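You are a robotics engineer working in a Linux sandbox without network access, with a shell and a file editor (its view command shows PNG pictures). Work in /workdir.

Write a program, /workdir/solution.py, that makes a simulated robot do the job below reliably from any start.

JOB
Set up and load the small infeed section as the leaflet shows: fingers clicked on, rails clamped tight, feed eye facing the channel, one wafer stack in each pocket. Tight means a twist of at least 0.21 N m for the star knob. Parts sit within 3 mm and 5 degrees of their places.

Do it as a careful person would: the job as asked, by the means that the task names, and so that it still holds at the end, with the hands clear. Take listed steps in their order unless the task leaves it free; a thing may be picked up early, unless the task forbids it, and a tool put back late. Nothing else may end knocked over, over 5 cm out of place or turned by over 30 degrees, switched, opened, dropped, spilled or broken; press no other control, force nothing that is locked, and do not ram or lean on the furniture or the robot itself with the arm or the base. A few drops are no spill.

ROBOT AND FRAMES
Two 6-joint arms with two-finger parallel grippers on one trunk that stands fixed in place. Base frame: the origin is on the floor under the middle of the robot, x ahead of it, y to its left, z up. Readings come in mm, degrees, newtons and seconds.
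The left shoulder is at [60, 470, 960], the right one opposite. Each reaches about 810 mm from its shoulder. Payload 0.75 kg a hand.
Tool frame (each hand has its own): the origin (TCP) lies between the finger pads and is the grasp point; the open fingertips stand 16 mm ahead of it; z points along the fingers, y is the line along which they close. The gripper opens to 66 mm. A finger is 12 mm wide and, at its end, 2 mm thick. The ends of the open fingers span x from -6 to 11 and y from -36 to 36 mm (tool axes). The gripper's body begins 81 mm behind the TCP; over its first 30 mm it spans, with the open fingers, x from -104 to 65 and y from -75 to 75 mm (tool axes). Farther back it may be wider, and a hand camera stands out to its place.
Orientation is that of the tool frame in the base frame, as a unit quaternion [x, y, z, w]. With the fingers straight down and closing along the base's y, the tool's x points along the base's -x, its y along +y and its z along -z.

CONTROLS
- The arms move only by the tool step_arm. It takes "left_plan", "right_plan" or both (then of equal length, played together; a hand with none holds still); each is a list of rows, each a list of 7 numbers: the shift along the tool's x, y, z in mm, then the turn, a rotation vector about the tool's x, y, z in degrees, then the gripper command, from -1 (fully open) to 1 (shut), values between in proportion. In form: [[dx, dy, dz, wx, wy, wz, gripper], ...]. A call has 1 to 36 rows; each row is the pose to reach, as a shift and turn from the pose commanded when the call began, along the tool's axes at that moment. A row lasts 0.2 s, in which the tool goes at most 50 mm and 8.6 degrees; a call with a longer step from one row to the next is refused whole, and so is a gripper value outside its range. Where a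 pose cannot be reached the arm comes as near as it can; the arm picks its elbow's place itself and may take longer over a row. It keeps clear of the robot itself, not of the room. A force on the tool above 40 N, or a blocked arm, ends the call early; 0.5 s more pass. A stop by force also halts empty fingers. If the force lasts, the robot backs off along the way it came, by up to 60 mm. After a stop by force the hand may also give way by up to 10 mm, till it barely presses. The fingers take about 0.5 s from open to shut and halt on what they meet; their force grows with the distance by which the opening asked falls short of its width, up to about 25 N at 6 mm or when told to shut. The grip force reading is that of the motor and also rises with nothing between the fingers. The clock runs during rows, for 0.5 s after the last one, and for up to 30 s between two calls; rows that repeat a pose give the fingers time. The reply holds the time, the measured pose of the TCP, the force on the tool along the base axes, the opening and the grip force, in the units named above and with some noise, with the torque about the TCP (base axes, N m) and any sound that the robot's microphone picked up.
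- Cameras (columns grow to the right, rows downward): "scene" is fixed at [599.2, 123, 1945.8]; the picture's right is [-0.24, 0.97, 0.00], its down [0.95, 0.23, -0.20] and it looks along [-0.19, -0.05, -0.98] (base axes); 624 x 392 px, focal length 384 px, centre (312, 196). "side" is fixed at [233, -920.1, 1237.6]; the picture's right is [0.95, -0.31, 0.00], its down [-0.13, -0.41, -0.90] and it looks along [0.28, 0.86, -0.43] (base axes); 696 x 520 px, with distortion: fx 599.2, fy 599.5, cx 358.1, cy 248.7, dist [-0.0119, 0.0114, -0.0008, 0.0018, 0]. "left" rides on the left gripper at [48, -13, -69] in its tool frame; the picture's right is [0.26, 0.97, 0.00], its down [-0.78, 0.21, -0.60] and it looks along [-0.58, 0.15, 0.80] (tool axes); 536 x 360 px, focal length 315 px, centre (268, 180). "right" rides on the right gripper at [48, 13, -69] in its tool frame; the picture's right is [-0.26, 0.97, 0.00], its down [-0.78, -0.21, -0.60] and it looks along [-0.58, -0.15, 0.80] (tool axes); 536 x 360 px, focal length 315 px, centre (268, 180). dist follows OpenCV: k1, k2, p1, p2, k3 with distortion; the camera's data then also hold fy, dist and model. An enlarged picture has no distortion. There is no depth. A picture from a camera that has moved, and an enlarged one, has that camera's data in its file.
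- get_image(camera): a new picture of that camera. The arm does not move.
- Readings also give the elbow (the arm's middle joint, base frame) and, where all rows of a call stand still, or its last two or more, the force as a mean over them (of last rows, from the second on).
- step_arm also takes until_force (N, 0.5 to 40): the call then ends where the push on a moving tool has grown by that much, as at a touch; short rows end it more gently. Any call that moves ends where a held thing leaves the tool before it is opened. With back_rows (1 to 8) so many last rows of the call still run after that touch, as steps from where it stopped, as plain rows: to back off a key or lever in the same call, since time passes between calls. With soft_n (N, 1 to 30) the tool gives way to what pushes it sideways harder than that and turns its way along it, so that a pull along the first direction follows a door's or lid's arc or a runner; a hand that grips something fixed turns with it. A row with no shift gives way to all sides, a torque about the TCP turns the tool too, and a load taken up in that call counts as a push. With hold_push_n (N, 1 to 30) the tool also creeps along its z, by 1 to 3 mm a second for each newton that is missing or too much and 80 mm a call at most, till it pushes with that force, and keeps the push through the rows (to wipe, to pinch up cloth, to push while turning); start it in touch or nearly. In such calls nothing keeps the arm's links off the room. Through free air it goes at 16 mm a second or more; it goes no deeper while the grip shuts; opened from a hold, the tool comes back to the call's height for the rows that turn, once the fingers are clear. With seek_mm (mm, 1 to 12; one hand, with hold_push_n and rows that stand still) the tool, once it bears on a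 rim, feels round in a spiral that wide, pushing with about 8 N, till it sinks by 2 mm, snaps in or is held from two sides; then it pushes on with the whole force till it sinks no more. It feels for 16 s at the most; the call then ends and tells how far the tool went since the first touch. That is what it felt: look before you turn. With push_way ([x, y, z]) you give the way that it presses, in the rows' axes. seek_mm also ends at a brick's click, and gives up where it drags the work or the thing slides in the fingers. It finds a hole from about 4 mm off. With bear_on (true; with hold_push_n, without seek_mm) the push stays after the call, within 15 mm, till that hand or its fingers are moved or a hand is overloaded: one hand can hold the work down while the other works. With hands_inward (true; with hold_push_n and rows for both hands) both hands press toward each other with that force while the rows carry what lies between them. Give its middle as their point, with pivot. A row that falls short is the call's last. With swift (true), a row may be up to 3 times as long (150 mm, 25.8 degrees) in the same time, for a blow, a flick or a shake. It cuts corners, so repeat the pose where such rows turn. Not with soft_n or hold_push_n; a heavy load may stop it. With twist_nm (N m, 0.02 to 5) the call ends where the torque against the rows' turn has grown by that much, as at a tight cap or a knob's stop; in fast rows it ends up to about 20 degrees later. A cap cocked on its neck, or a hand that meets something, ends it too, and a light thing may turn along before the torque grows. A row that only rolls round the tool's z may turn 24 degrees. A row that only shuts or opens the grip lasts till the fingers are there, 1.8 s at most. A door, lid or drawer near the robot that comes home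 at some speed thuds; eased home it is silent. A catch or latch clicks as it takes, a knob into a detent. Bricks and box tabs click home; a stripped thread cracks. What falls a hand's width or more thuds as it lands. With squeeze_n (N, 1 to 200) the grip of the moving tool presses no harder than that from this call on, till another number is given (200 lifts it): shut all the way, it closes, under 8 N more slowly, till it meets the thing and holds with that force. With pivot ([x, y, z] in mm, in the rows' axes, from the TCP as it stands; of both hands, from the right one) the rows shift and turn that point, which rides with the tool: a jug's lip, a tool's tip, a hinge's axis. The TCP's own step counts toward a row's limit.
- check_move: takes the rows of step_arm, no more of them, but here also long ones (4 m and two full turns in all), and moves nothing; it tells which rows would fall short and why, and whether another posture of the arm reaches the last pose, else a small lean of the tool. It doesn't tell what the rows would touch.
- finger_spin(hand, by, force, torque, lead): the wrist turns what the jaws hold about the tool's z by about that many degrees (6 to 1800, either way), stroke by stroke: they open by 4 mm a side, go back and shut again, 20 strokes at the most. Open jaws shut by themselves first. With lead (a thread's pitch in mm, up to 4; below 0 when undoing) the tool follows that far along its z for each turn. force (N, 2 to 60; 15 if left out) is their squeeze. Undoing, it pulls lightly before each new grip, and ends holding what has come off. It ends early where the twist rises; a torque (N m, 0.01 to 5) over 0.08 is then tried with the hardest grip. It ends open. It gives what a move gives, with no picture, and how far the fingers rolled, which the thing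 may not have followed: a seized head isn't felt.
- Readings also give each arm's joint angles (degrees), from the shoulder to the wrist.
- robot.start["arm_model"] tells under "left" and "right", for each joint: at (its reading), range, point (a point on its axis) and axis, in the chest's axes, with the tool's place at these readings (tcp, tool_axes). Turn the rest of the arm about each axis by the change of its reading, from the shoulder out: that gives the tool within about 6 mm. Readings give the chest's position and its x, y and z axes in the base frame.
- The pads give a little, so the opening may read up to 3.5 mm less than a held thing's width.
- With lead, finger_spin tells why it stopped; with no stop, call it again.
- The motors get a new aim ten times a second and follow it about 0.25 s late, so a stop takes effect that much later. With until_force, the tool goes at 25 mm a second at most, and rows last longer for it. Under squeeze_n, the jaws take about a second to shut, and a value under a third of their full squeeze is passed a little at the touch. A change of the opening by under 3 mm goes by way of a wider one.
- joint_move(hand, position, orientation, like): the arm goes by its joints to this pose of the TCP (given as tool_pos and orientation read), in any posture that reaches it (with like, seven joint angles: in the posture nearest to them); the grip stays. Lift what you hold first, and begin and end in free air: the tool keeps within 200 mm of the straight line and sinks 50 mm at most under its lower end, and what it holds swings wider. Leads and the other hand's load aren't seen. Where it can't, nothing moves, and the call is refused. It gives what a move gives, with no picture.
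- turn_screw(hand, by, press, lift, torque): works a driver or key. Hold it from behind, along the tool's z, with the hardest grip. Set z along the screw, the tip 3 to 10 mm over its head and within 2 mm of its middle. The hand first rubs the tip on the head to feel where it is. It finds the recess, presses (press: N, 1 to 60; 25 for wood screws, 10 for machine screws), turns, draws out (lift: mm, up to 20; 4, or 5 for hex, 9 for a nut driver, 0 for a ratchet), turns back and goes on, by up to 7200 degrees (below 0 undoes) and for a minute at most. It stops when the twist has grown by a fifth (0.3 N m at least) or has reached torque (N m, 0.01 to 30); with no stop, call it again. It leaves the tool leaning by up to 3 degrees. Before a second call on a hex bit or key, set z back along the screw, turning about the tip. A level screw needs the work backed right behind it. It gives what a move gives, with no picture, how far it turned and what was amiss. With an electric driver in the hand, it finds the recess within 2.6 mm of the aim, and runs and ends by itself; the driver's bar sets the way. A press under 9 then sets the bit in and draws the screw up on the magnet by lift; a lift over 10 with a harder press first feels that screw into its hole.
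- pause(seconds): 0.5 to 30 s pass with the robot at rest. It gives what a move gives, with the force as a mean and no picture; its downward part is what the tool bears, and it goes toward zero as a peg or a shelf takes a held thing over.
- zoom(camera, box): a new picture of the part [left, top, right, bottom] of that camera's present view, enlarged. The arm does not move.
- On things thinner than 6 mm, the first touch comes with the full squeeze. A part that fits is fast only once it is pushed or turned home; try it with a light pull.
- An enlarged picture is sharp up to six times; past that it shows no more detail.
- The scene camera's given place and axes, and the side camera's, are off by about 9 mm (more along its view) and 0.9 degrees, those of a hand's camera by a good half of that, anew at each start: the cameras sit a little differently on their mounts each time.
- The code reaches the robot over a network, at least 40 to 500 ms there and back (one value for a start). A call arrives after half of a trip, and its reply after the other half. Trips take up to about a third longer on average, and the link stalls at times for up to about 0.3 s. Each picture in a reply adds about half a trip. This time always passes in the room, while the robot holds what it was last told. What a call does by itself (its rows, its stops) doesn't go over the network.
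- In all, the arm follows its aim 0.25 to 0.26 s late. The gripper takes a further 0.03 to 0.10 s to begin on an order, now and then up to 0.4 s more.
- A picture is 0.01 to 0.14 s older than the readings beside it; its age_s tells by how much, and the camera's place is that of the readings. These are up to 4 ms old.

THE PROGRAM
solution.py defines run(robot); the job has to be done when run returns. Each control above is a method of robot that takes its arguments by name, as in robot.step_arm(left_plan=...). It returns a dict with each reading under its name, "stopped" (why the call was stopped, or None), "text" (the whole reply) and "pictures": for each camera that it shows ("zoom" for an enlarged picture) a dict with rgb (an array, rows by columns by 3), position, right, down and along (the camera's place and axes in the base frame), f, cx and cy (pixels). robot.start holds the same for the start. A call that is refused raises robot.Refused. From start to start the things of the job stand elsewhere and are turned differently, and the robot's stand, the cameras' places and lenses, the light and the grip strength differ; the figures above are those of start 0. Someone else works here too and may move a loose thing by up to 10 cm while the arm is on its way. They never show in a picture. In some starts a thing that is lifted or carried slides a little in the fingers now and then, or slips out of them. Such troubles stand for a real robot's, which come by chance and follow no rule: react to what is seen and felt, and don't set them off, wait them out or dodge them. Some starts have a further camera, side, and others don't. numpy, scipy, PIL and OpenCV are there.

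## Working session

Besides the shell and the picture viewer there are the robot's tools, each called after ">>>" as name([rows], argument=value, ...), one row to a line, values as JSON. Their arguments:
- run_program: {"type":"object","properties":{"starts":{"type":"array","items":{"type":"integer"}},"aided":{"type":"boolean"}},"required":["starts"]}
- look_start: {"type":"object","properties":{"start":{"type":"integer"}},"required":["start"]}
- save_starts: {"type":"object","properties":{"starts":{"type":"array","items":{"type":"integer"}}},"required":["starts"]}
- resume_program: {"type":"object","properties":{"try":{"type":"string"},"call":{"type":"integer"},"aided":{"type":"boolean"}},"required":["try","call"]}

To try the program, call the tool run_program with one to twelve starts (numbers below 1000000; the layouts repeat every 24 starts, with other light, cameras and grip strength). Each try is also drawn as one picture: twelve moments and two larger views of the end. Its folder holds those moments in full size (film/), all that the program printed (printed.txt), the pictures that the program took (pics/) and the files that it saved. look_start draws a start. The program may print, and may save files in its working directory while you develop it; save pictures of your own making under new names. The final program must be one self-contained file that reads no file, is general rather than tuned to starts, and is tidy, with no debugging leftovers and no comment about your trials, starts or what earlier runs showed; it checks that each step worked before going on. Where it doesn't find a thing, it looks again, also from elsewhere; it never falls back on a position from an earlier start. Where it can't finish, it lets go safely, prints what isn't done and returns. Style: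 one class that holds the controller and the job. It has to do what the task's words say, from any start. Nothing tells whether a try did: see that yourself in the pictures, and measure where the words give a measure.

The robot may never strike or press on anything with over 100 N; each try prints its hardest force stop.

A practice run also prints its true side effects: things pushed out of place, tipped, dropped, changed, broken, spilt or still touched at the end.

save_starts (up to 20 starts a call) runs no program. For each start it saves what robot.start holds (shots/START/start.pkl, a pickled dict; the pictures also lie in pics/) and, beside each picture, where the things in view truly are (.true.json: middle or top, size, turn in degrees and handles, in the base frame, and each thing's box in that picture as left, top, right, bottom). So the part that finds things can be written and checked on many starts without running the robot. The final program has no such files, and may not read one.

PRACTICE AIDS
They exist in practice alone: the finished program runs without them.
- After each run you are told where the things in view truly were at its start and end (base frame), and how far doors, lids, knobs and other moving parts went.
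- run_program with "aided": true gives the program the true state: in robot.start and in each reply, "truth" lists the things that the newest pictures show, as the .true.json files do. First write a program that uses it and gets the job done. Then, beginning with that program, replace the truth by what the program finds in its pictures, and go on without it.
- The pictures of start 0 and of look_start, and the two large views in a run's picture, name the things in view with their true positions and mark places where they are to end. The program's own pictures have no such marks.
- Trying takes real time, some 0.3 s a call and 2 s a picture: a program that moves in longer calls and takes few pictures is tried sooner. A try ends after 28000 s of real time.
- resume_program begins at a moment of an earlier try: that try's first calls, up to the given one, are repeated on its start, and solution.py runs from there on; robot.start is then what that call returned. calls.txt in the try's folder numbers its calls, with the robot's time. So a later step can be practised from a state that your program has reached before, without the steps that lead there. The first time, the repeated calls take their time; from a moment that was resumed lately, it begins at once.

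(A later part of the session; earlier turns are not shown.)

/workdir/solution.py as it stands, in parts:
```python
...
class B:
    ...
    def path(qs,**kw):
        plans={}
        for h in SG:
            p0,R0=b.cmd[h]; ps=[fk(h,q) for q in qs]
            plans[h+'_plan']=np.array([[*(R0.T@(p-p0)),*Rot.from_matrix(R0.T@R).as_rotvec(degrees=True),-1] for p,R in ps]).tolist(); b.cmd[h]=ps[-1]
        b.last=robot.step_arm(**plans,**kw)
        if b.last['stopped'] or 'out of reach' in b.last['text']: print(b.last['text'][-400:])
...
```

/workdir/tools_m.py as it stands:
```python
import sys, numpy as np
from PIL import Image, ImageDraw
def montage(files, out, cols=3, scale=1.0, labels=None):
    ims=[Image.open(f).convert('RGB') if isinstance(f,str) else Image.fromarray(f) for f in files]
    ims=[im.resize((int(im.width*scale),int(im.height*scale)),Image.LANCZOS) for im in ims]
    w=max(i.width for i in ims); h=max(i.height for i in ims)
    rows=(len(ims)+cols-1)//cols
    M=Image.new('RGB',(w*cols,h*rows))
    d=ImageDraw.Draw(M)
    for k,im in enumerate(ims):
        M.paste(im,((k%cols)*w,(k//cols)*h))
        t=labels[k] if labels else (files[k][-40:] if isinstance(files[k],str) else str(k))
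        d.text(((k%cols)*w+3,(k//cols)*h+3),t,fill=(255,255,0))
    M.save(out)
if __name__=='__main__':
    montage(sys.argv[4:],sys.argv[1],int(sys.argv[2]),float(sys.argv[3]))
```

```bash
cd /workdir && cat src/c_vision.py && cat dev/kin.py && cat dev/bed0.py
```

```text
# ---------------------------------------------------------------------------- fitting shapes to pictures

def view_of(picture):
    """A picture made ready for fitting; `read` is the camera's pose as reported."""
    rgb = np.asarray(picture["rgb"], np.float32)
    tone = cv2.GaussianBlur(np.log(rgb + 25), (0, 0), 1.0)
    du, dv = (cv2.Sobel(tone, -1, a, b, scale=1 / 8) for a, b in ((1, 0), (0, 1)))
    grain = float(np.quantile(np.sqrt((du ** 2 + dv ** 2).sum(-1))[::4, ::4], 0.4))
    axes = np.c_[picture["right"], picture["down"], picture["along"]]
    return SimpleNamespace(rgb=rgb, slope=np.dstack([du, dv]), faint=max(2.5 * grain, 0.008), f=picture["f"],
                           centre=np.array([picture["cx"], picture["cy"]]) - 0.5, size=np.array(rgb.shape[1::-1]),
                           read=pose_of(picture["position"], Rotation.from_matrix(axes).as_matrix()),
                           covered=np.zeros(rgb.shape[:2], np.uint8), maps={})


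def pixels(view, points):
    """Pixels of points given in the camera's axes."""
    return view.centre + view.f * points[..., :2] / np.maximum(points[..., 2:], 1.0)


def lookup(image, uv, outside=0):
    """The image's values at the pixels nearest to uv."""
    u, v = np.rint(np.clip(uv[..., 0], -1, 1e4)).astype(int), np.rint(np.clip(uv[..., 1], -1, 1e4)).astype(int)
    inside = (u >= 0) & (v >= 0) & (u < image.shape[1]) & (v < image.shape[0])
    return np.where(inside, image[v * inside, u * inside], outside)


def hidden(points, eye, bodies):
    """Which points lie behind one of the convex bodies, seen from the eye."""
    result = np.zeros(len(points), bool)
    for planes in bodies:
        start = planes[:, :3] @ eye + planes[:, 3] + 0.15
        rate = (points - eye) @ planes[:, :3].T
        crossing = -start / np.where(abs(rate) < 1e-9, 1e-9, rate)
        enters = np.where(rate <= -1e-9, crossing, 0).max(1)
        leaves = np.where(rate > -1e-9, crossing, 1).min(1)
        result |= enters < np.minimum(leaves, 1)
    return result


def edge_points(view, shape, pose, screens=(), most=400):
    """Points on the shape's edges that should show, with their directions, in the shape's axes."""
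    eye = inverse(pose)[:3, 3]
    e = shape.edges
    first, second = (((eye - e[:, :3]) * e[:, k:k + 3]).sum(1) > 0 for k in (6, 9))
    shows = (first != second) | (first & (e[:, 13] > 0))
    e, rim = e[shows], (first != second)[shows]
    length = np.linalg.norm(e[:, 3:6] - e[:, :3], axis=1)
    pieces = np.ceil(length / max(0.2, length.sum() / 8000)).astype(int)
    index = np.repeat(np.arange(len(e)), pieces)
    along = (np.arange(len(index)) - np.repeat(np.cumsum(pieces) - pieces, pieces) + 0.5) / pieces[index]
    step = (e[index, 3:6] - e[index, :3])
    points = e[index, :3] + step * along[:, None]
    seen = apply(pose, points)
    uv = pixels(view, seen)
    extent = np.linalg.norm(pixels(view, apply(pose, points + step / pieces[index, None])) - uv, axis=1)
    extent *= (seen[:, 2] > 15) & (uv > 3).all(1) & (uv < view.size - 4).all(1) & (lookup(view.covered, uv) == 0)
    extent *= np.minimum(1, 60 / length[index]) ** 0.6
    marks = np.cumsum(extent) // max(2.5, extent.sum() / most)
    chosen = np.flatnonzero(np.diff(marks, prepend=0))
    chosen = chosen[~hidden(points[chosen], eye, [*shape.planes, *(p @ pose for p in screens)])]
    points, index, way = points[chosen], index[chosen], unit(step[chosen])
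    corner = e[index, 6:9] + e[index, 9:12]
    outward = unit(np.cross(way, points - eye))
    outward *= np.sign((outward * corner).sum(1))[:, None]
    outward = np.where(rim[index, None], outward, unit(corner))
    return points + e[index, 12:13] * (outward - corner), way, rim[index]


def edge_lines(view, pose, points, way):
    """Pixels and picture normals of edge points, and how each moves along its normal as the pose changes."""
    seen = apply(pose, points)
    uv = pixels(view, seen)
    normal = unit(pixels(view, apply(pose, points + 0.1 * way)) - uv)[:, ::-1] * [1, -1]
    pull = np.c_[normal * view.f, -(normal * (uv - view.centre)).sum(1)] / seen[:, 2:] @ pose[:3, :3]
    return uv, normal, np.c_[pull, np.cross(points, pull) * RAD]


def nearest_edges(view, uv, normal, reach):
    """Distance along each normal to the likeliest edge within reach, and that edge's strength from 0 to 1."""
    steps = np.arange(-int(reach) - 2, int(reach) + 3, dtype=np.float32)
    line = uv[:, None] + steps[:, None] * normal[:, None]
    side = (normal[:, ::-1] * [1, -1])[:, None]
    du = dv = 0
    for offset in (-1.5, 0, 1.5):
        at = (line + offset * side).astype(np.float32)
        du = du + cv2.remap(view.slope[..., :3], at, None, cv2.INTER_LINEAR) / 3
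        dv = dv + cv2.remap(view.slope[..., 3:], at, None, cv2.INTER_LINEAR) / 3
    across = np.linalg.norm(du * normal[:, :1, None] + dv * normal[:, 1:, None], axis=-1)
    askew = np.linalg.norm(du * side[..., :1] + dv * side[..., 1:], axis=-1)
    before, here, after = across[:, :-2], across[:, 1:-1], across[:, 2:]
    peak = (here >= before) & (here > after) & (here > 0.8 * view.faint) & (here > 1.5 * askew[:, 1:-1])
    strength = peak * here / (here + 2 * view.faint) * (lookup(view.covered, line[:, 1:-1], 1) == 0)
    rows, best = np.arange(len(uv)), np.argmax(strength * np.exp(-(steps[1:-1] / reach) ** 2), axis=1)
    bend = (before + after - 2 * here)[rows, best]
    return steps[1:-1][best] + 0.5 * (before - after)[rows, best] / np.minimum(bend, -1e-9), strength[rows, best]


def refine(view, shape, guess, cov, start=None, screens=(), reach=6.0, most=400):
    """Pulls the shape's edges onto those in the picture. Poses are in the camera's axes.

    The result holds the pose, the share of edge points that met an edge, and what the picture alone says
    about changes of that pose (`weight` and `pull`, the two sides of the normal equations).
    """
    pose, prior = guess if start is None else start, np.linalg.inv(cov)
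    fit = SimpleNamespace(pose=pose, support=0.0, count=0, weight=np.zeros((6, 6)), pull=np.zeros(6), strain=0.0)
    for stage, width in enumerate(np.geomspace(max(reach, 2.5), 2.0, 7)):
        if stage % 2 == 0:
            points, way, rim = edge_points(view, shape, pose, screens, most)
        if len(points) < 8:
            return fit
        uv, normal, rates = edge_lines(view, pose, points, way)
        noise = np.hypot(0.5, 0.2 * np.linalg.norm(rates[:, :3], axis=1))
        width = max(width, 2.5 * float(np.median(noise)))
        gap, strength = nearest_edges(view, uv, normal, width)
        gap = np.where(strength > 0, gap, 0)
        drift, change = between(guess, pose), np.zeros(6)
        for _ in range(4):
            miss = gap - rates @ change
            trust = strength / (1 + (miss / np.maximum(noise, width / 4)) ** 2) ** 2 / noise ** 2
            trust *= min(1.0, 40 / len(points))
            weight = rates.T @ (trust[:, None] * rates)
            change = np.linalg.solve(weight + prior, rates.T @ (trust * gap) - prior @ drift)
        pose = pose @ nudge(change)
    miss, drift = gap - rates @ change, between(guess, pose)
    met = (strength > 0) & (abs(miss) < 2 * noise)
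    return SimpleNamespace(pose=pose, support=float(met.mean()), count=len(points), weight=weight,
                           pull=rates.T @ (trust * miss), strain=float(np.sqrt(drift @ prior @ drift)),
                           points=points, way=way, met=met, rim=rim, target=uv + gap[:, None] * normal, normal=normal)


def edge_distances(view):
    """For each of eight directions, every pixel's distance to the nearest edge that faces that way."""
    if "edges" not in view.maps:
        du, dv = view.slope[..., :3], view.slope[..., 3:]
        uu, vv, uv = (du * du).sum(-1), (dv * dv).sum(-1), (du * dv).sum(-1)
        facing, size = 0.5 * np.arctan2(2 * uv, uu - vv), np.sqrt(uu + vv) * 100 / view.faint
        thin = cv2.Canny((size * np.cos(facing)).astype(np.int16), (size * np.sin(facing)).astype(np.int16),
                         130, 220, L2gradient=True) > 0
        view.maps["edges"] = np.stack([
            cv2.distanceTransform((~(thin & (abs(wrap(facing / RAD - 22.5 * k, 180)) < 22))).astype(np.uint8),
                                  cv2.DIST_L2, 3) for k in range(8)])
    return view.maps["edges"]


def search(view, shape, guess, cov, screens=(), tries=4, most=400):
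    """Looks for the shape anywhere within the spread `cov` round the guess, and refines the best finds."""
    points, way, _ = edge_points(view, shape, guess, screens, 220)
    if len(points) < 8:
        return refine(view, shape, guess, cov, screens=screens)
    _, normal, rates = edge_lines(view, guess, points, way)
    blur = float(np.median(np.sqrt(((rates @ cov) * rates).sum(1))))
    if blur < 2.5:
        return refine(view, shape, guess, cov, screens=screens, most=most)
    facing = np.rint(np.arctan2(normal[:, 1], normal[:, 0]) / RAD / 22.5).astype(int) % 8
    distances, root = edge_distances(view), np.linalg.cholesky(cov)
    dice = np.random.default_rng(0)

    def spots(draws):
        changes = draws @ root.T
        axes = guess[:3, :3] @ Rotation.from_rotvec(changes[:, 3:] * RAD).as_matrix()
        seen = points.astype(np.float32) @ axes.transpose(0, 2, 1).astype(np.float32)
        return pixels(view, seen + apply(guess, changes[:, :3])[:, None].astype(np.float32))

    draws = 1.15 * dice.standard_normal((2500, 6))
    finest = max(2.5, 0.6 * view.f / float(np.median(apply(guess, points)[:, 2])))
    for width in np.geomspace(max(0.6 * blur, finest), finest, 5):
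        uv = spots(draws)
        u, v = (np.clip(np.rint(uv[..., k]), 0, view.size[k] - 1).astype(int) for k in (0, 1))
        lost = (abs(uv[..., 0] - u) > 1) | (abs(uv[..., 1] - v) > 1) | (view.covered[v, u] > 0)
        score = np.where(lost, 0.3, np.maximum(0, 1 - distances[facing, v, u] / width)).mean(1)
        order = np.argsort(0.002 * (draws ** 2).sum(1) - score)[:300]
        leaders, free = [], np.ones(len(order), bool)
        while free.any() and len(leaders) < 30:
            leaders.append(order[np.argmax(free)])
            free &= abs(uv[order] - uv[leaders[-1]]).mean((1, 2)) > 0.4 * width
        best = draws[leaders]
        steps = dice.standard_normal((1200, 6)) * dice.uniform(0.1, 0.7, (1200, 1)) * width / blur
        draws = np.r_[best, best[(len(best) * dice.random(1200) ** 2).astype(int)] + steps]
    fits = [refine(view, shape, guess, cov, guess @ nudge(root @ draw), screens, 2.4 * finest, most)
            for draw in best[:tries]]
    return max(fits, key=lambda fit: fit.support - 0.003 * fit.strain ** 2)


import numpy as np, pickle
from scipy.spatial.transform import Rotation as Rot
np.set_printoptions(precision=2,suppress=True,linewidth=200)
DOWN=np.diag([-1.,1.,-1.])
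def Rz(d):
    c,s=np.cos(np.radians(d)),np.sin(np.radians(d)); return np.array([[c,-s,0],[s,c,0],[0,0,1.]])
def Ry(d):
    c,s=np.cos(np.radians(d)),np.sin(np.radians(d)); return np.array([[c,0,s],[0,1.,0],[-s,0,c]])
def Rx(d):
    c,s=np.cos(np.radians(d)),np.sin(np.radians(d)); return np.array([[1.,0,0],[0,c,-s],[0,s,c]])
SG={'left':-1,'right':1}
def fk(h,q):
    s=SG[h]; p=np.array([60.,-470.*s,960.])
    R=Rz(s*q[0])@Ry(q[1]); p=p+R@[59.55,0,300]
    R=R@Ry(q[2]); p=p+R@[0,0,300]
    R=R@Rz(s*q[3])@Ry(q[4])@Rz(s*q[5]); p=p+R@[0,0,199.8]
    return p,R
def ik(h,p,R):
    s=SG[h]; w=p-R[:,2]*199.8-np.array([60.,-470.*s,960.])
    az=np.degrees(np.arctan2(w[1],w[0])); r=np.hypot(w[0],w[1]); d=np.linalg.norm(w)
    a=np.hypot(59.55,300); off=np.degrees(np.arctan2(59.55,300))
    c=(d*d-a*a-300**2)/(2*a*300)
    if abs(c)>1: return None
    e=np.arccos(c)
    q1=np.degrees(np.arctan2(r,w[2])-np.arctan2(300*np.sin(e),a+300*c))-off
    q2=np.degrees(e)+off
    M=(Rz(az)@Ry(q1+q2)).T@R
    return np.array([s*az,q1,q2,s*np.degrees(np.arctan2(M[1,2],M[0,2])),np.degrees(np.arccos(np.clip(M[2,2],-1,1))),s*np.degrees(np.arctan2(M[2,1],-M[2,0]))])
def lean(h,p,tilt,roll=0):
    az=np.degrees(np.arctan2(p[1]+470*SG[h],p[0]-60))
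    return Rz(az)@Ry(-tilt)@DOWN@Rz(roll)
class B:
    def __init__(s,robot):
        s.r=robot; s.last=robot.start
        s.cmd={h:s.pose(h) for h in('left','right')}
        s.g={h:-1. for h in s.cmd}; s.log=[]; s.quiet=False
    def pose(s,h):
        return np.array(s.last[h+'_tool_pos'],float),Rot.from_quat(s.last[h+'_orientation']).as_matrix()
    def q(s,h): return np.delete(s.last[h+'_joint angles'],2)
    def show(s,h,tag=''):
        p,R=s.cmd[h]; pm,Rm=s.pose(h)
        qc=ik(h,p,R)
        extra=[l for l in s.last['text'].split('\n') if not l.startswith(('left_','right_','chest','time_s')) and 'joints allow' not in l]
        s.log.append(dict(kind='move',h=h,cmd=s.cmd[h],reply={k:v for k,v in s.last.items() if k!='pictures'}))
        if not s.quiet: print(tag,h[0],s.last['time_s'],p.round(1),'err',pm-p,'dq',None if qc is None else s.q(h)-qc,'F',s.last[h+'_force'],'T',s.last[h+'_torque'],'op',s.last[h+'_opening'],s.last[h+'_gripper_force'],s.last['stopped'] or '',extra or '')
    def move(s,h,p=None,R=None,g=None,step=45,hold=0,**kw):
        p0,R0=s.cmd[h]
        p=p0 if p is None else np.array(p,float); R=R0 if R is None else R
        if g is not None: s.g[h]=g
        d=R0.T@(p-p0); w=Rot.from_matrix(R0.T@R).as_rotvec(degrees=True)
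        n=int(max(1,np.ceil(np.linalg.norm(d)/step),np.ceil(np.linalg.norm(w)/8)))
        rows=[[*(d*k/n),*(w*k/n),s.g[h]] for k in range(1,n+1)]
        rows+= [rows[-1]]*hold
        rows=[[float(x) for x in r] for r in rows]
        s.last=s.r.step_arm(**{h+'_plan':rows},**kw)
        s.cmd[h]=(p,R); s.show(h)
        return s.last
    def jm(s,h,p,R):
        p=np.array(p,float)
        q=ik(h,p,R)
        s.last=s.r.joint_move(hand=h,position=p.tolist(),orientation=Rot.from_matrix(R).as_quat().tolist(),like=np.insert(q,2,0).tolist())
        s.cmd[h]=(p,R); s.show(h,'JM')
        return s.last
    def pic(s,cam,box=None):
        r=s.r.get_image(camera=cam) if box is None else s.r.zoom(camera=cam,box=box)
        pic=r['pictures'][cam if box is None else 'zoom']
        s.log.append(dict(kind='pic',cam=cam,pic=pic,reply={k:v for k,v in s.last.items() if k!='pictures'},cmd=dict(s.cmd),truth=r.get('truth')))
        if box is None: s.lp=pic
        return pic
    def zoom_at(s,cam,P,mag,pic=None):
        pic=pic or s.lp
        d=np.array(P)-pic['position']
        u=pic['cx']+pic['f']*(d@pic['right'])/(d@pic['along']); v=pic['cy']+pic['f']*(d@pic['down'])/(d@pic['along'])
        H,W=pic['rgb'].shape[:2]; w=W/mag/2; h=H/mag/2
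        u=np.clip(u,w,W-w); v=np.clip(v,h,H-h)
        return s.pic(cam,[int(u-w),int(v-h),int(u+w),int(v+h)])
    def save(s): pickle.dump(s.log,open('log.pkl','wb'))
def jac(h,q):
    p,R=fk(h,q); J=np.zeros((6,6))
    for j in range(6):
        d=np.zeros(6); d[j]=1e-3
        p2,R2=fk(h,q+d); J[:3,j]=(p2-p)/np.radians(1e-3); J[3:,j]=Rot.from_matrix(R2@R.T).as_rotvec()/np.radians(1e-3)
    return J
def jtorque(h,r):
    q=np.delete(r[h+'_joint angles'],2); J=jac(h,q)
    return J[:3].T@np.array(r[h+'_force'])/1000+J[3:].T@np.array(r[h+'_torque'])
G0=dict(W=74.5,Lh=260,H=45,slot=9,Hp=32,sx=46.5,sy=156,sh=73.5,pitch=80,ph=31,px=87,py=-39,pH=63,pw=11,pl=14.4,p0=0,Wb=74,Lb=260,cw=8,cl=13,sr=4,ty=200,tw=12,tx=94,th=3,cap=252,pegh=36,pegw=2.5,epw=2.5,epl=5,eph=68)
def bed_shape(g):
    G=SimpleNamespace(**g); S=[]
    for s in(-1,1):
        S.append(solid(box(sorted((s*G.slot,s*G.W)),G.Lh,(G.Hp,G.H))))
        for t in(-1,1):
            S.append(solid(drum(G.sr,G.H-2,G.sh,(s*G.sx,t*G.sy),16),creases=False))
            S.append(solid(box(sorted((s*70,s*G.tx)),(t*G.ty-G.tw,t*G.ty+G.tw),(0,G.th)),creases=False))
        S.append(solid(box(G.Wb,sorted((s*G.cap,s*G.Lb)),(0,G.Hp))))
    S.append(solid(box(G.Wb,G.cap+2,(0,G.ph-1)),creases=False))
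    S.append(solid(box((G.px-G.pw,G.px+G.pw),(G.py-G.pl,G.py+G.pl),(0,G.pH))))
    S.append(solid(box((G.px-G.epw,G.px+G.epw),(G.py-G.epl,G.py+G.epl),(G.pH,G.eph)),creases=False))
    for i in range(-3,4):
        y=i*G.pitch+G.p0
        S.append(outline(rectangle(G.cw,(y-G.cl,y+G.cl),G.ph),UP))
        S.append(solid(box(G.pegw,(y-G.pegw,y+G.pegw),(G.ph,G.pegh)),creases=False))
    return joined(*S)
def draw(view,fits,scale=1,crop=None):
    im=cv2.resize(view.rgb.astype(np.uint8),None,fx=scale,fy=scale,interpolation=cv2.INTER_CUBIC)
    for fit in fits:
        if not fit.count: continue
        uv=(pixels(view,apply(fit.pose,fit.points))+.5)*scale-.5
        for p,m in zip(uv,fit.met): cv2.circle(im,(int(p[0]*16),int(p[1]*16)),16,(0,255,0) if m else (255,0,255),-1,cv2.LINE_AA,4)
    return im
def jaw_lines(opening):
    lines = ([[-16, 4.25, -28], [-0.5, -0.05, 14.9], [9.2, 0.07, 15.15]], [[9.2, 1.8, 15.15], [17.95, 20.55, -28]],
             [[-6.1, 4.3, -28], [3, 1.85, -2.5], [8.1, 4.3, -28]])
    return joined(*(outline((np.array(line) + [0, opening / 2, 0]) * [1, side, 1], -UP, False)
                    for line in lines for side in (-1, 1)))
def jaw_bodies(opening):
    blade = np.r_[box((-0.5, 9.2), (0, 1.8), (15.2, 15.2)), box((-16, 19), (4.2, 20.6), (-28, -28)), box((-28, 22), (7.3, 26), (-60, -60))]
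    knuckle = drum(10, 5, 27, (18.5, -47), 12)[:, [0, 2, 1]]
    return [(body + [0, opening / 2, 0]) * [1, side, 1] for body in (blade, knuckle) for side in (-1, 1)]
def cover(view,bodies,pose,margin=3):
    for b in bodies:
        hull=cv2.convexHull(np.clip(pixels(view,apply(pose,b)),-2e4,2e4).astype(np.int32))
        cv2.fillConvexPoly(view.covered,hull,1); cv2.polylines(view.covered,[hull],True,1,2*margin)
```

View /workdir/start0/pics/000_side.png

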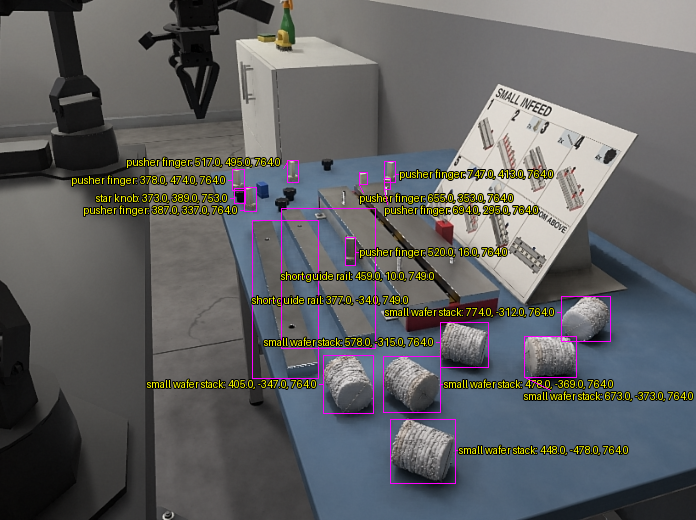

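```bash
cd /workdir && cat solution.py | tail -40; cat dev/t5.py; cat dev/t6.py; cat dev/bundle.py; cat dev/rough.py; ls runs/009_start0 runs/008_start0 runs/002_start0 runs/002_start0/pics; ls tmp
```

```text
        d=np.array(P)-pic['position']
        u=pic['cx']+pic['f']*(d@pic['right'])/(d@pic['along']); v=pic['cy']+pic['f']*(d@pic['down'])/(d@pic['along'])
        H,W=pic['rgb'].shape[:2]; w=W/mag/2; h=H/mag/2
        u=np.clip(u,w,W-w); v=np.clip(v,h,H-h)
        return s.pic(cam,[int(u-w),int(v-h),int(u+w),int(v+h)])
    def save(s): pickle.dump(s.log,open('log.pkl','wb'))
def jac(h,q):
    p,R=fk(h,q); J=np.zeros((6,6))
    for j in range(6):
        d=np.zeros(6); d[j]=1e-3
        p2,R2=fk(h,q+d); J[:3,j]=(p2-p)/np.radians(1e-3); J[3:,j]=Rot.from_matrix(R2@R.T).as_rotvec()/np.radians(1e-3)
    return J
def jtorque(h,r):
    q=np.delete(r[h+'_joint angles'],2); J=jac(h,q)
    return J[:3].T@np.array(r[h+'_force'])/1000+J[3:].T@np.array(r[h+'_torque'])
def run(robot):
    b=B(robot); b.quiet=True; data=[]
    rng=np.random.default_rng(1)
    for h in SG: b.jm(h,*fk(h,[0,-15,100,0,90,0]))
    def path(qs,**kw):
        plans={}
        for h in SG:
            p0,R0=b.cmd[h]; ps=[fk(h,q) for q in qs]
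            plans[h+'_plan']=np.array([[*(R0.T@(p-p0)),*Rot.from_matrix(R0.T@R).as_rotvec(degrees=True),-1] for p,R in ps]).tolist(); b.cmd[h]=ps[-1]
        b.last=robot.step_arm(**plans,**kw)
        if b.last['stopped'] or 'out of reach' in b.last['text']: print(b.last['text'][-400:])
    cur=np.array([0,-15,100,0,90,0.]); n=0
    while n<16:
        p=np.array([rng.uniform(270,640),rng.uniform(200,500),rng.uniform(880,930)])
        R=Rz(rng.uniform(-40,40))@lean('left',p,rng.uniform(0,50),rng.uniform(-60,60)); q=ik('left',p,R)
        if q is None or q[2]<28 or abs(q[3])>70 or not 25<q[4]<115 or np.hypot(*(p-200*R[:,2]-[60,470,0])[:2])<220: continue
        n+=1
        s=rng.choice([-1,1],6)
        for sg in (s,-s):
            q0=q-sg*[2,4.5,3,3,3,3]*np.array([1,1,1,1,1,1]); q1=q-[0,2,0,0,0,0]; q0=q0-[0,2,0,0,0,0]
            m=int(max(abs(q0-cur)*[3,3.3,2.5,1.5,1.5,1.5])/8)+2; m=min(m,36)
            path(list(np.linspace(cur,q0,m+1)[1:])); before={h:b.q(h) for h in SG}
            path(list(np.linspace(q0,q1,11)[1:])); cur=q1
            for h in SG: data.append((h,q1,before[h],b.q(h),sg,b.last[h+'_force']))
    pickle.dump(data,open('data.pkl','wb'))
exec(open('dev/bundle.py').read())
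from scipy.optimize import least_squares
g,mounts,obs=pickle.load(open('tmp/bed.pkl','rb'))
def chain(h,q,links=np.zeros(3)):
    s=kin.SG[h]; F=[shift(60,-470*s,960)@turn('z',s*q[0])]
    F.append(F[-1]@turn('y',q[1])); F.append(F[-1]@shift(59.55,0,300+links[0])@turn('y',q[2])); F.append(F[-1]@shift(0,0,300+links[1])@turn('z',s*q[3]))
    F.append(F[-1]@turn('y',q[4])); F.append(F[-1]@turn('z',s*q[5])@shift(0,0,199.7+links[2])); return F
def grav(h,q):
    F=chain(h,q); s=kin.SG[h]
    ms=[(1,.8,[10,0,200]),(2,.32,[0,0,105]),(3,.42,[0,0,-50]),(4,.12,[0,0,47]),(5,.75,[-15,0,-110])]
    ax=[(2,s),(1,1),(1,1),(2,s),(1,1),(2,s)]; t=np.zeros(6)
    for j in range(6):
        for k,m,c in ms:
            if k>=j: t[j]+=ax[j][1]*F[j][:3,ax[j][0]]@np.cross(apply(F[k],c)-F[j][:3,3],[0,0,-9.81*m])/1000
    return t
def model(h,o,x,use):
    d=x[:6]*use[0]+x[6:12]*o['tau']*use[1]+x[12:18]*o['dir']*use[2]
    return chain(h,o['q']+d,x[24:27]*use[4])[-1]@nudge(x[18:24]*use[3])
SD=np.r_[[2]*6,.01,.2,.3,1,1.5,1,[.3]*6,[2]*3,[1.5]*3,2,2,.01]
for st in(0,6,12,15):
    O=[o for o in obs if o['st']==st and o['fit'].support>.5]
    prev={}
    for o in O:
        h=o['h']; T=toolpose(o['reply'],h); o['q']=kin.ik(h,T[:3,3],T[:3,:3]); o['tau']=grav(h,o['q']); o['dir']=np.sign(o['q']-prev.get(h,[0,-15,100,0,90,0])); prev[h]=o['q']
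        o['meas']=inverse(o['fit'].pose)@mounts[st,h]  # tool in bed
        A=adjoint(inverse(o['meas'])); C=A@np.linalg.inv(o['fit'].weight+1e-4*np.eye(6))@A.T; o['C']=C
        o['W']=np.linalg.cholesky(np.linalg.inv(2*C+spread(.5,.15))).T
    for use in([1,0,0,0,0],[1,1,0,0,0],[1,1,0,1,0],[1,1,1,1,0],[1,1,1,1,1]):
        def raw(x):
            B=shift(x[0],x[1],740)@turn('z',x[2])
            return np.array([between(B@o['meas'],model(o['h'],o,x[3:30] if o['h']=='left' else x[30:],use)) for o in O])
        res=lambda x:np.r_[np.concatenate([o['W']@r for o,r in zip(O,raw(x))]),x[3:]/np.tile(SD,2)]
        s=least_squares(res,np.r_[550,0,0,np.zeros(54)],loss='soft_l1',f_scale=2); r=raw(s.x)
        print(st,use,'cost %.0f'%s.cost,'med',np.median(abs(r),0),'bed',s.x[:3])
        if use==[1,1,1,1,0]:
            for x in(s.x[3:30],s.x[30:]): print('    off',x[:6],'flex',x[6:12],'play',x[12:18],'tool',x[18:24])
    print('   meas sd',np.median([np.sqrt(np.diag(o['C'])) for o in O],0))
src=open('dev/t5.py').read(); exec(src[:src.index('def model')])
import glob
for f in sorted(glob.glob('runs/009_*/data.pkl')):
    D=pickle.load(open(f,'rb'))
    for h in('left','right'):
        E=[d for d in D if d[0]==h]; tau=np.array([grav(h,d[3]) for d in E]); dq=np.array([d[3]-d[1] for d in E]); s=np.array([d[4] for d in E]); mv=np.array([abs(d[3]-d[2]) for d in E])
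        o=[]
        for j in range(6):
            m=mv[:,j]>.5; A=np.c_[tau[:,j],-s[:,j],-s[:,j]*abs(tau[:,j])][m]
            c=np.linalg.solve(A.T@A+1e-2*np.eye(3),A.T@dq[m,j]); o.append('%s %.2f'%(np.array2string(c,precision=3),np.std(A@c-dq[m,j])))
        print(f[5:15],h[0],' | '.join(o))
print(tau.min(0),tau.max(0))
for j in(1,2):
    for sg in(-1,1):
        m=s[:,j]==sg; k=np.argsort(tau[m,j]); print(j,sg,tau[m,j][k].round(1)); print('    ',dq[m,j][k])
import pickle,time,sys
for f in('src/a_geometry.py','src/c_vision.py','dev/bed0.py'): exec(open(f).read())
sys.path[:0]=['.','dev']
from tools_m import montage
import kin
np.set_printoptions(precision=2,suppress=True,linewidth=200)
exec(open('dev/rough.py').read())
def bundle(make,g,free,obs,iters=4,reach=6,sig=3,most=500):
    """obs: dicts view,guess,cov,pose,key ; make(g,key)->shape"""
    g=dict(g); g0=dict(g)
    for it in range(iters):
        H=np.eye(len(free))/sig**2; b=np.array([(g0[k]-g[k])/sig**2 for k in free]); cache={}; sup=[]
        for o in obs:
            key=o.get('key')
            if key not in cache:
                S=make(g,key); D=[]
                for k in free:
                    E=make({**g,k:g[k]+.02},key).edges[:,:6]; E=np.r_[E,E[:,[3,4,5,0,1,2]]]
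                    j=np.argmin(((S.edges[:,None,:6]-E[None])**2).sum(-1),1); d=(E[j]-S.edges[:,:6])/.02; d[abs(d).max(1)>20]=0; D.append(d)
                cache[key]=S,np.array(D)
            S,D=cache[key]; v=o['view']
            fit=refine(v,S,o['guess'],o['cov'],o['pose'],reach=reach if it<iters-1 else 3,most=most); o['pose']=fit.pose; o['fit']=fit; sup.append(fit.support)
            if not fit.count: continue
            uv,n,J=edge_lines(v,fit.pose,fit.points,fit.way)
            w=max(3,reach*(1-it/(iters-1)))
            gap,st=nearest_edges(v,uv,n,w); gap=np.where(st>0,gap,0)
            A=S.edges[:,:3]; d=S.edges[:,3:6]-A
            t=np.clip(((fit.points[:,None]-A)*d).sum(-1)/(d*d).sum(1),0,1)
            dist=np.linalg.norm(fit.points[:,None]-A-t[...,None]*d,axis=-1)+10*(1-abs(fit.way@unit(d).T)); j=dist.argmin(1); t=t[np.arange(len(j)),j][:,None]
            Jg=((D[:,j,:3]*(1-t)+D[:,j,3:]*t)*J[:,:3]).sum(-1).T
            noise=np.hypot(.5,.1*np.linalg.norm(J[:,:3],axis=1))
            W=st/(1+(gap/(w/2.5))**2)**2/noise**2*.3
            P=np.linalg.inv(o['cov']); Hpp=J.T@(W[:,None]*J)+P; Hgp=Jg.T@(W[:,None]*J); bp=J.T@(W*gap)-P@between(o['guess'],fit.pose)
            H+=Jg.T@(W[:,None]*Jg)-Hgp@np.linalg.solve(Hpp,Hgp.T); b+=Jg.T@(W*gap)-Hgp@np.linalg.solve(Hpp,bp)
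        x=np.linalg.solve(H,b)
        for k,dx in zip(free,x): g[k]+=dx
    print(np.mean(sup),' '.join(f'{k}={g[k]:.2f}({s:.2f})' for k,s in zip(free,np.sqrt(np.diag(np.linalg.inv(H))))))
    return g
def toolpose(r,h): return pose_of(r[h+'_tool_pos'],Rotation.from_quat(r[h+'_orientation']).as_matrix())
import cv2
def project(pic,X):
    d=np.asarray(X,float)-pic['position']
    z=d@pic['along']
    return np.stack([pic['cx']+pic['f']*(d@pic['right'])/z,pic['cy']+pic['f']*(d@pic['down'])/z],-1)
def topview(pic,z,res=2.0):
    x,y=np.meshgrid(np.arange(200,900,res),np.arange(-700,700,res),indexing='ij')
    uv=project(pic,np.stack([x,y,np.full_like(x,z)],-1)).astype(np.float32)-.5
    return cv2.remap(pic['rgb'],uv[...,0],uv[...,1],cv2.INTER_LINEAR).astype(np.float32)
def rough_bed(pic):
    t=topview(pic,780)+12; r,g,b=t[...,0],t[...,1],t[...,2]
    yel=np.clip((np.minimum(r,g*1.15)-b)/r-.2,0,.3)
    t2=topview(pic,800)+12; red=np.clip((t2[...,0]-t2[...,1:].max(-1))/t2[...,0]-.15,0,.3)
    blue=np.clip((b-r)/b-.08,0,.15)
    box=lambda a,h,w:cv2.blur(a,(w//2|1,h//2|1))
    sh=lambda a,dx,dy:np.roll(a,(-dx//2,-dy//2),(0,1))
    Y=box(yel,16,26)
    s=sum(sh(Y,0,80*i) for i in range(-3,4))+3*sh(box(red,22,28),88,-40)-30*box(blue,150,520)
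    i,j=np.unravel_index(np.argmax(s),s.shape)
    return np.array([200+2.*i,-700+2.*j,740]),s.max()
runs/002_start0:
calls.txt
film
film.png
pics
printed.txt
solution.py

runs/002_start0/pics:
000_left.json
000_left.png
000_right.json
000_right.png
000_scene.json
000_scene.png
000_side.json
000_side.png
001_zoom.json
001_zoom.png
002_zoom.json
002_zoom.png
003_zoom.json
003_zoom.png
004_zoom.json
004_zoom.png
005_zoom.json
005_zoom.png
006_zoom.json
006_zoom.png
007_zoom.json
007_zoom.png

runs/008_start0:
calls.txt
film
film.png
out.txt
pics
printed.txt
solution.py

runs/009_start0:
calls.txt
film
film.png
pics
printed.txt
solution.py
bed.pkl
fits.pkl
jaw.pkl
m1.png
m2.png
m3.png
```

View /workdir/start0/pics/000_scene.png

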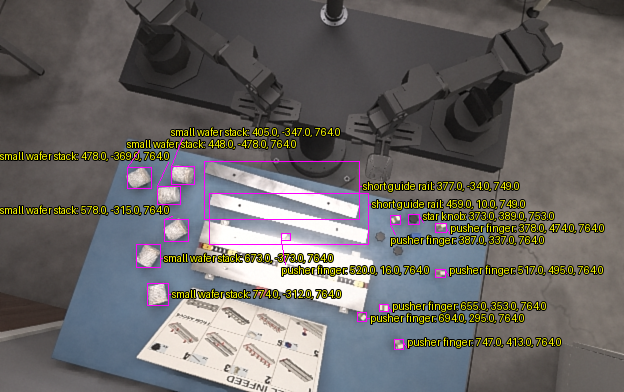

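```bash
cd /workdir && python -c "
from tools_m import montage
import glob
fs=sorted(glob.glob('runs/003_start0/pics/*.png'))+sorted(glob.glob('runs/002_start0/pics/*zoom.png'))
print(fs)
montage(sorted(glob.glob('runs/002_start0/pics/*zoom.png'))[:6],'tmp/m1.png',3,0.8)
"
python - <<'E'
s=open('/workdir/solution.py').read()
s=s.replace("m=int(max(abs(q0-cur)*[3,3.3,2.5,1.5,1.5,1.5])/8)+2; m=min(m,36)\n            path(list(np.linspace(cur,q0,m+1)[1:]));","m=int(np.linalg.norm((q0-cur)*[3,3.3,2.5,1.5,1.5,1.5])/7)+2; L=list(np.linspace(cur,q0,m+1)[1:])\n            for k in range(0,m,36): path(L[k:k+36])\n            pass;")
open('/workdir/solution.py','w').write(s)
E
```

```text
['runs/003_start0/pics/000_left.png', 'runs/003_start0/pics/000_right.png', 'runs/003_start0/pics/000_scene.png', 'runs/003_start0/pics/000_side.png', 'runs/003_start0/pics/003_right.png', 'runs/003_start0/pics/004_zoom.png', 'runs/003_start0/pics/005_zoom.png', 'runs/003_start0/pics/006_zoom.png', 'runs/003_start0/pics/007_zoom.png', 'runs/003_start0/pics/008_zoom.png', 'runs/003_start0/pics/009_zoom.png', 'runs/003_start0/pics/010_zoom.png', 'runs/003_start0/pics/012_zoom.png', 'runs/003_start0/pics/014_left.png', 'runs/002_start0/pics/001_zoom.png', 'runs/002_start0/pics/002_zoom.png', 'runs/002_start0/pics/003_zoom.png', 'runs/002_start0/pics/004_zoom.png', 'runs/002_start0/pics/005_zoom.png', 'runs/002_start0/pics/006_zoom.png', 'runs/002_start0/pics/007_zoom.png']
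```

View /workdir/tmp/m1.png

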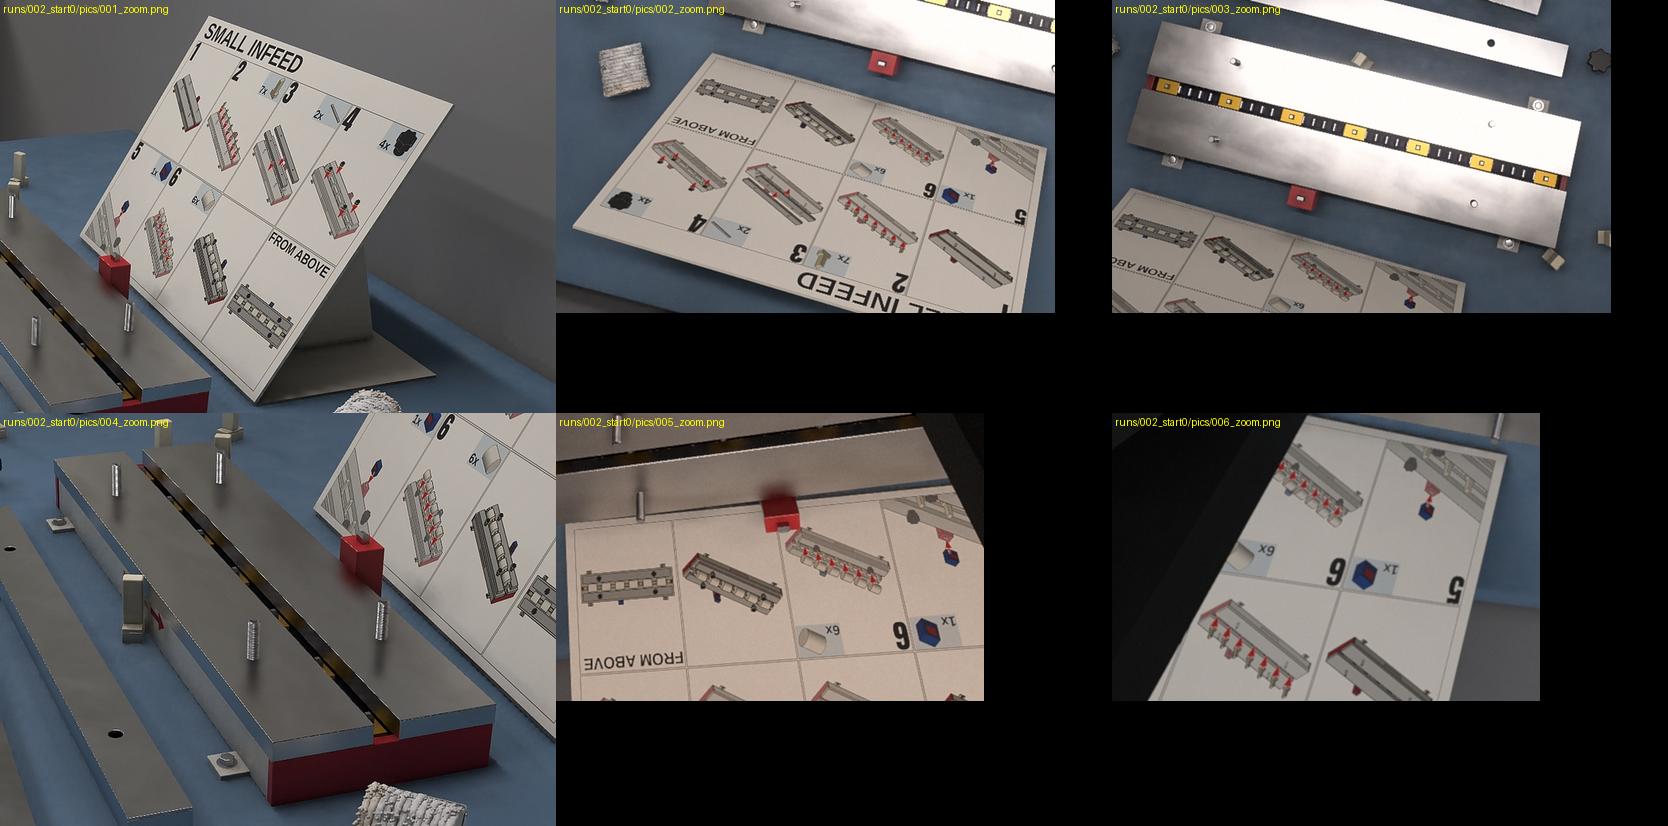

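>>> run_program(starts=[0,5,9])

```text
start 0: the program ran to its end; ended at 209 s after 69 calls; force stops 0; side effects: none; picture: runs/010_start0/film.png
truly, at the start (base frame, mm): short guide rail middle [377.0, -34.0, 749.0], turned -94.0 degrees; short guide rail middle [459.0, 10.0, 749.0], turned -90.0 degrees; small wafer stack middle [578.0, -315.0, 764.0], turned -43.0 degrees; small wafer stack middle [478.0, -369.0, 764.0], turned 111.0 degrees; small wafer stack middle [448.0, -478.0, 764.0], turned -47.0 degrees; small wafer stack middle [405.0, -347.0, 764.0], turned -89.0 degrees; small wafer stack middle [774.0, -312.0, 764.0], turned -152.0 degrees; small wafer stack middle [673.0, -373.0, 764.0], turned -14.0 degrees; pusher finger middle [655.0, 353.0, 764.0], turned -80.0 degrees; pusher finger middle [517.0, 495.0, 764.0], turned 12.0 degrees; pusher finger middle [747.0, 413.0, 764.0], turned 25.0 degrees; pusher finger middle [694.0, 295.0, 764.0], turned 61.0 degrees; pusher finger middle [378.0, 474.0, 764.0], turned -145.0 degrees; pusher finger middle [387.0, 337.0, 764.0], turned 129.0 degrees; pusher finger middle [520.0, 16.0, 764.0], turned 68.0 degrees; star knob middle [373.0, 389.0, 753.0], turned 138.0 degrees
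truly, at the end (base frame, mm): short guide rail middle [377.0, -34.0, 749.0], turned -94.0 degrees; short guide rail middle [459.0, 10.0, 749.0], turned -90.0 degrees; small wafer stack middle [578.0, -315.0, 764.0], turned -43.0 degrees; small wafer stack middle [478.0, -369.0, 764.0], turned 111.0 degrees; small wafer stack middle [448.0, -478.0, 764.0], turned -47.0 degrees; small wafer stack middle [405.0, -347.0, 764.0], turned -89.0 degrees; small wafer stack middle [774.0, -312.0, 764.0], turned -152.0 degrees; small wafer stack middle [673.0, -373.0, 764.0], turned -14.0 degrees; pusher finger middle [655.0, 353.0, 764.0], turned -80.0 degrees; pusher finger middle [517.0, 495.0, 764.0], turned 12.0 degrees; pusher finger middle [747.0, 413.0, 764.0], turned 25.0 degrees; pusher finger middle [694.0, 295.0, 764.0], turned 61.0 degrees; pusher finger middle [378.0, 474.0, 764.0], turned -145.0 degrees; pusher finger middle [387.0, 337.0, 764.0], turned 129.0 degrees; pusher finger middle [520.0, 16.0, 764.0], turned 68.0 degrees; star knob middle [373.0, 389.0, 753.0], turned 138.0 degrees

start 5: the program ran to its end; ended at 201 s after 69 calls; force stops 0; side effects: none; picture: runs/010_start5/film.png
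truly, at the start (base frame, mm): short guide rail middle [384.0, 113.0, 749.0], turned -94.0 degrees; short guide rail middle [459.0, 26.0, 749.0], turned -90.0 degrees; small wafer stack middle [642.0, -402.0, 764.0], turned -106.0 degrees; small wafer stack middle [435.0, -324.0, 764.0], turned 44.0 degrees; small wafer stack middle [567.0, -386.0, 764.0], turned 101.0 degrees; small wafer stack middle [450.0, -433.0, 764.0], turned -36.0 degrees; small wafer stack middle [661.0, -283.0, 764.0], turned 5.0 degrees; small wafer stack middle [525.0, -306.0, 764.0], turned 22.0 degrees; pusher finger middle [463.0, 351.0, 764.0], turned -135.0 degrees; pusher finger middle [588.0, 349.0, 764.0], turned -114.0 degrees; pusher finger middle [521.0, 311.0, 764.0], turned 49.0 degrees; pusher finger middle [419.0, 410.0, 764.0], turned 26.0 degrees; pusher finger middle [494.0, 401.0, 764.0], turned 97.0 degrees; pusher finger middle [745.0, 331.0, 764.0], turned 59.0 degrees; pusher finger middle [517.0, 165.0, 764.0], turned 135.0 degrees; star knob middle [639.0, 397.0, 753.0], turned -117.0 degrees
truly, at the end (base frame, mm): short guide rail middle [384.0, 113.0, 749.0], turned -94.0 degrees; short guide rail middle [459.0, 26.0, 749.0], turned -90.0 degrees; small wafer stack middle [642.0, -402.0, 764.0], turned -106.0 degrees; small wafer stack middle [435.0, -324.0, 764.0], turned 44.0 degrees; small wafer stack middle [567.0, -386.0, 764.0], turned 101.0 degrees; small wafer stack middle [450.0, -433.0, 764.0], turned -36.0 degrees; small wafer stack middle [661.0, -283.0, 764.0], turned 5.0 degrees; small wafer stack middle [525.0, -306.0, 764.0], turned 22.0 degrees; pusher finger middle [463.0, 351.0, 764.0], turned -135.0 degrees; pusher finger middle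 [588.0, 349.0, 764.0], turned -114.0 degrees; pusher finger middle [521.0, 311.0, 764.0], turned 49.0 degrees; pusher finger middle [419.0, 410.0, 764.0], turned 26.0 degrees; pusher finger middle [494.0, 401.0, 764.0], turned 97.0 degrees; pusher finger middle [745.0, 331.0, 764.0], turned 59.0 degrees; pusher finger middle [517.0, 165.0, 764.0], turned 135.0 degrees; star knob middle [639.0, 397.0, 753.0], turned -117.0 degrees

start 9: the program ran to its end; ended at 218 s after 69 calls; force stops 0; side effects: none; picture: runs/010_start9/film.png
truly, at the start (base frame, mm): short guide rail middle [344.0, -28.0, 749.0], turned -91.0 degrees; short guide rail middle [410.0, -113.0, 749.0], turned -89.0 degrees; small wafer stack middle [316.0, -332.0, 764.0], turned -179.0 degrees; small wafer stack middle [373.0, -449.0, 764.0], turned -166.0 degrees; small wafer stack middle [672.0, -443.0, 764.0], turned -103.0 degrees; small wafer stack middle [555.0, -418.0, 764.0], turned -142.0 degrees; small wafer stack middle [724.0, -254.0, 764.0], turned 164.0 degrees; small wafer stack middle [646.0, -359.0, 764.0], turned -76.0 degrees; pusher finger middle [414.0, 513.0, 764.0], turned 100.0 degrees; pusher finger middle [414.0, 324.0, 764.0], turned 86.0 degrees; pusher finger middle [366.0, 492.0, 764.0], turned 94.0 degrees; pusher finger middle [669.0, 330.0, 764.0], turned 115.0 degrees; pusher finger middle [340.0, 289.0, 764.0], turned -40.0 degrees; pusher finger middle [399.0, 406.0, 764.0], turned -166.0 degrees; pusher finger middle [637.0, 128.0, 765.0], turned -90.0 degrees; star knob middle [702.0, 443.0, 753.0], turned -116.0 degrees
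truly, at the end (base frame, mm): short guide rail middle [344.0, -28.0, 749.0], turned -91.0 degrees; short guide rail middle [410.0, -113.0, 749.0], turned -89.0 degrees; small wafer stack middle [316.0, -332.0, 764.0], turned -179.0 degrees; small wafer stack middle [373.0, -449.0, 764.0], turned -166.0 degrees; small wafer stack middle [672.0, -443.0, 764.0], turned -103.0 degrees; small wafer stack middle [555.0, -418.0, 764.0], turned -142.0 degrees; small wafer stack middle [724.0, -254.0, 764.0], turned 164.0 degrees; small wafer stack middle [646.0, -359.0, 764.0], turned -76.0 degrees; pusher finger middle [414.0, 513.0, 764.0], turned 100.0 degrees; pusher finger middle [414.0, 324.0, 764.0], turned 86.0 degrees; pusher finger middle [366.0, 492.0, 764.0], turned 94.0 degrees; pusher finger middle [669.0, 330.0, 764.0], turned 115.0 degrees; pusher finger middle [340.0, 289.0, 764.0], turned -40.0 degrees; pusher finger middle [399.0, 406.0, 764.0], turned -166.0 degrees; pusher finger middle [637.0, 128.0, 765.0], turned -90.0 degrees; star knob middle [702.0, 443.0, 753.0], turned -116.0 degrees
```

```bash
cd /workdir && sed -i 's/009_/010_/' dev/t6.py && python dev/t6.py
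```

```text
010_start0 l [0.    0.119 0.   ] 0.10 | [0.188 0.588 0.077] 0.21 | [ 0.108  0.991 -0.174] 0.25 | [0.748 0.108 0.187] 0.20 | [ 0.269  0.34  -0.107] 0.22 | [ 2.273  0.144 -2.749] 0.24
010_start0 r [0.  0.1 0. ] 0.12 | [0.181 0.501 0.078] 0.14 | [ 0.09   1.574 -0.318] 0.30 | [0.744 0.134 0.355] 0.18 | [0.361 0.035 0.861] 0.23 | [-0.669  0.178 -1.185] 0.28
010_start5 l [0.    0.153 0.   ] 0.10 | [0.185 0.587 0.07 ] 0.10 | [ 0.103  1.167 -0.2  ] 0.13 | [ 0.583  0.192 -0.102] 0.21 | [0.386 0.101 0.302] 0.20 | [ 0.619  0.121 -1.077] 0.24
010_start5 r [0.   0.15 0.  ] 0.10 | [0.186 0.441 0.106] 0.14 | [ 0.104  1.251 -0.252] 0.17 | [ 0.282  0.325 -1.333] 0.17 | [ 0.341  0.22  -0.007] 0.17 | [0.    0.127 1.217] 0.26
010_start9 l [0.    0.141 0.   ] 0.07 | [0.186 0.454 0.086] 0.11 | [ 0.1    0.903 -0.136] 0.23 | [0.638 0.107 0.398] 0.14 | [0.227 0.051 0.691] 0.18 | [-0.327  0.264 -1.47 ] 0.18
010_start9 r [0.    0.128 0.   ] 0.11 | [0.178 0.439 0.085] 0.12 | [ 0.1    1.291 -0.25 ] 0.15 | [ 0.817  0.124 -0.06 ] 0.17 | [ 0.357  0.314 -0.213] 0.22 | [-1.718  0.169 -1.847] 0.25
[ 0.    3.55  3.34 -0.26  0.07 -0.04] [0.   9.75 4.13 0.24 0.4  0.04]
1 -1 [3.6 3.7 3.9 4.1 5.1 5.5 6.1 6.3 6.5 7.1 7.4 7.8 8.1 8.7 9.  9.8]
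     [1.42 1.64 1.4  1.52 1.55 2.05 2.   2.23 2.19 2.36 2.42 2.42 2.5  2.94 2.62 2.92]
1 1 [3.5 3.6 3.7 4.  5.  5.4 6.  6.2 6.4 7.  7.3 7.7 7.9 8.6 8.9 9.7]
     [-0.08 -0.16 -0.2   0.22  0.15 -0.05  0.3   0.13  0.29  0.16  0.12  0.22  0.2   0.34  0.42  0.42]
2 -1 [3.3 3.4 3.5 3.5 3.6 3.6 3.6 3.7 3.8 3.9 3.9 3.9 3.9 4.  4.1 4.1]
     [0.9  0.72 0.78 0.94 0.62 0.69 0.66 0.71 0.65 0.93 0.73 0.77 0.45 0.69 0.46 0.95]
2 1 [3.5 3.5 3.5 3.5 3.6 3.7 3.7 3.8 3.8 3.9 4.  4.  4.  4.  4.1 4.1]
     [-0.2  -0.36 -0.08 -0.02  0.29  0.02 -0.15 -0.04  0.21  0.07  0.03  0.03  0.39 -0.05  0.15  0.16]
```

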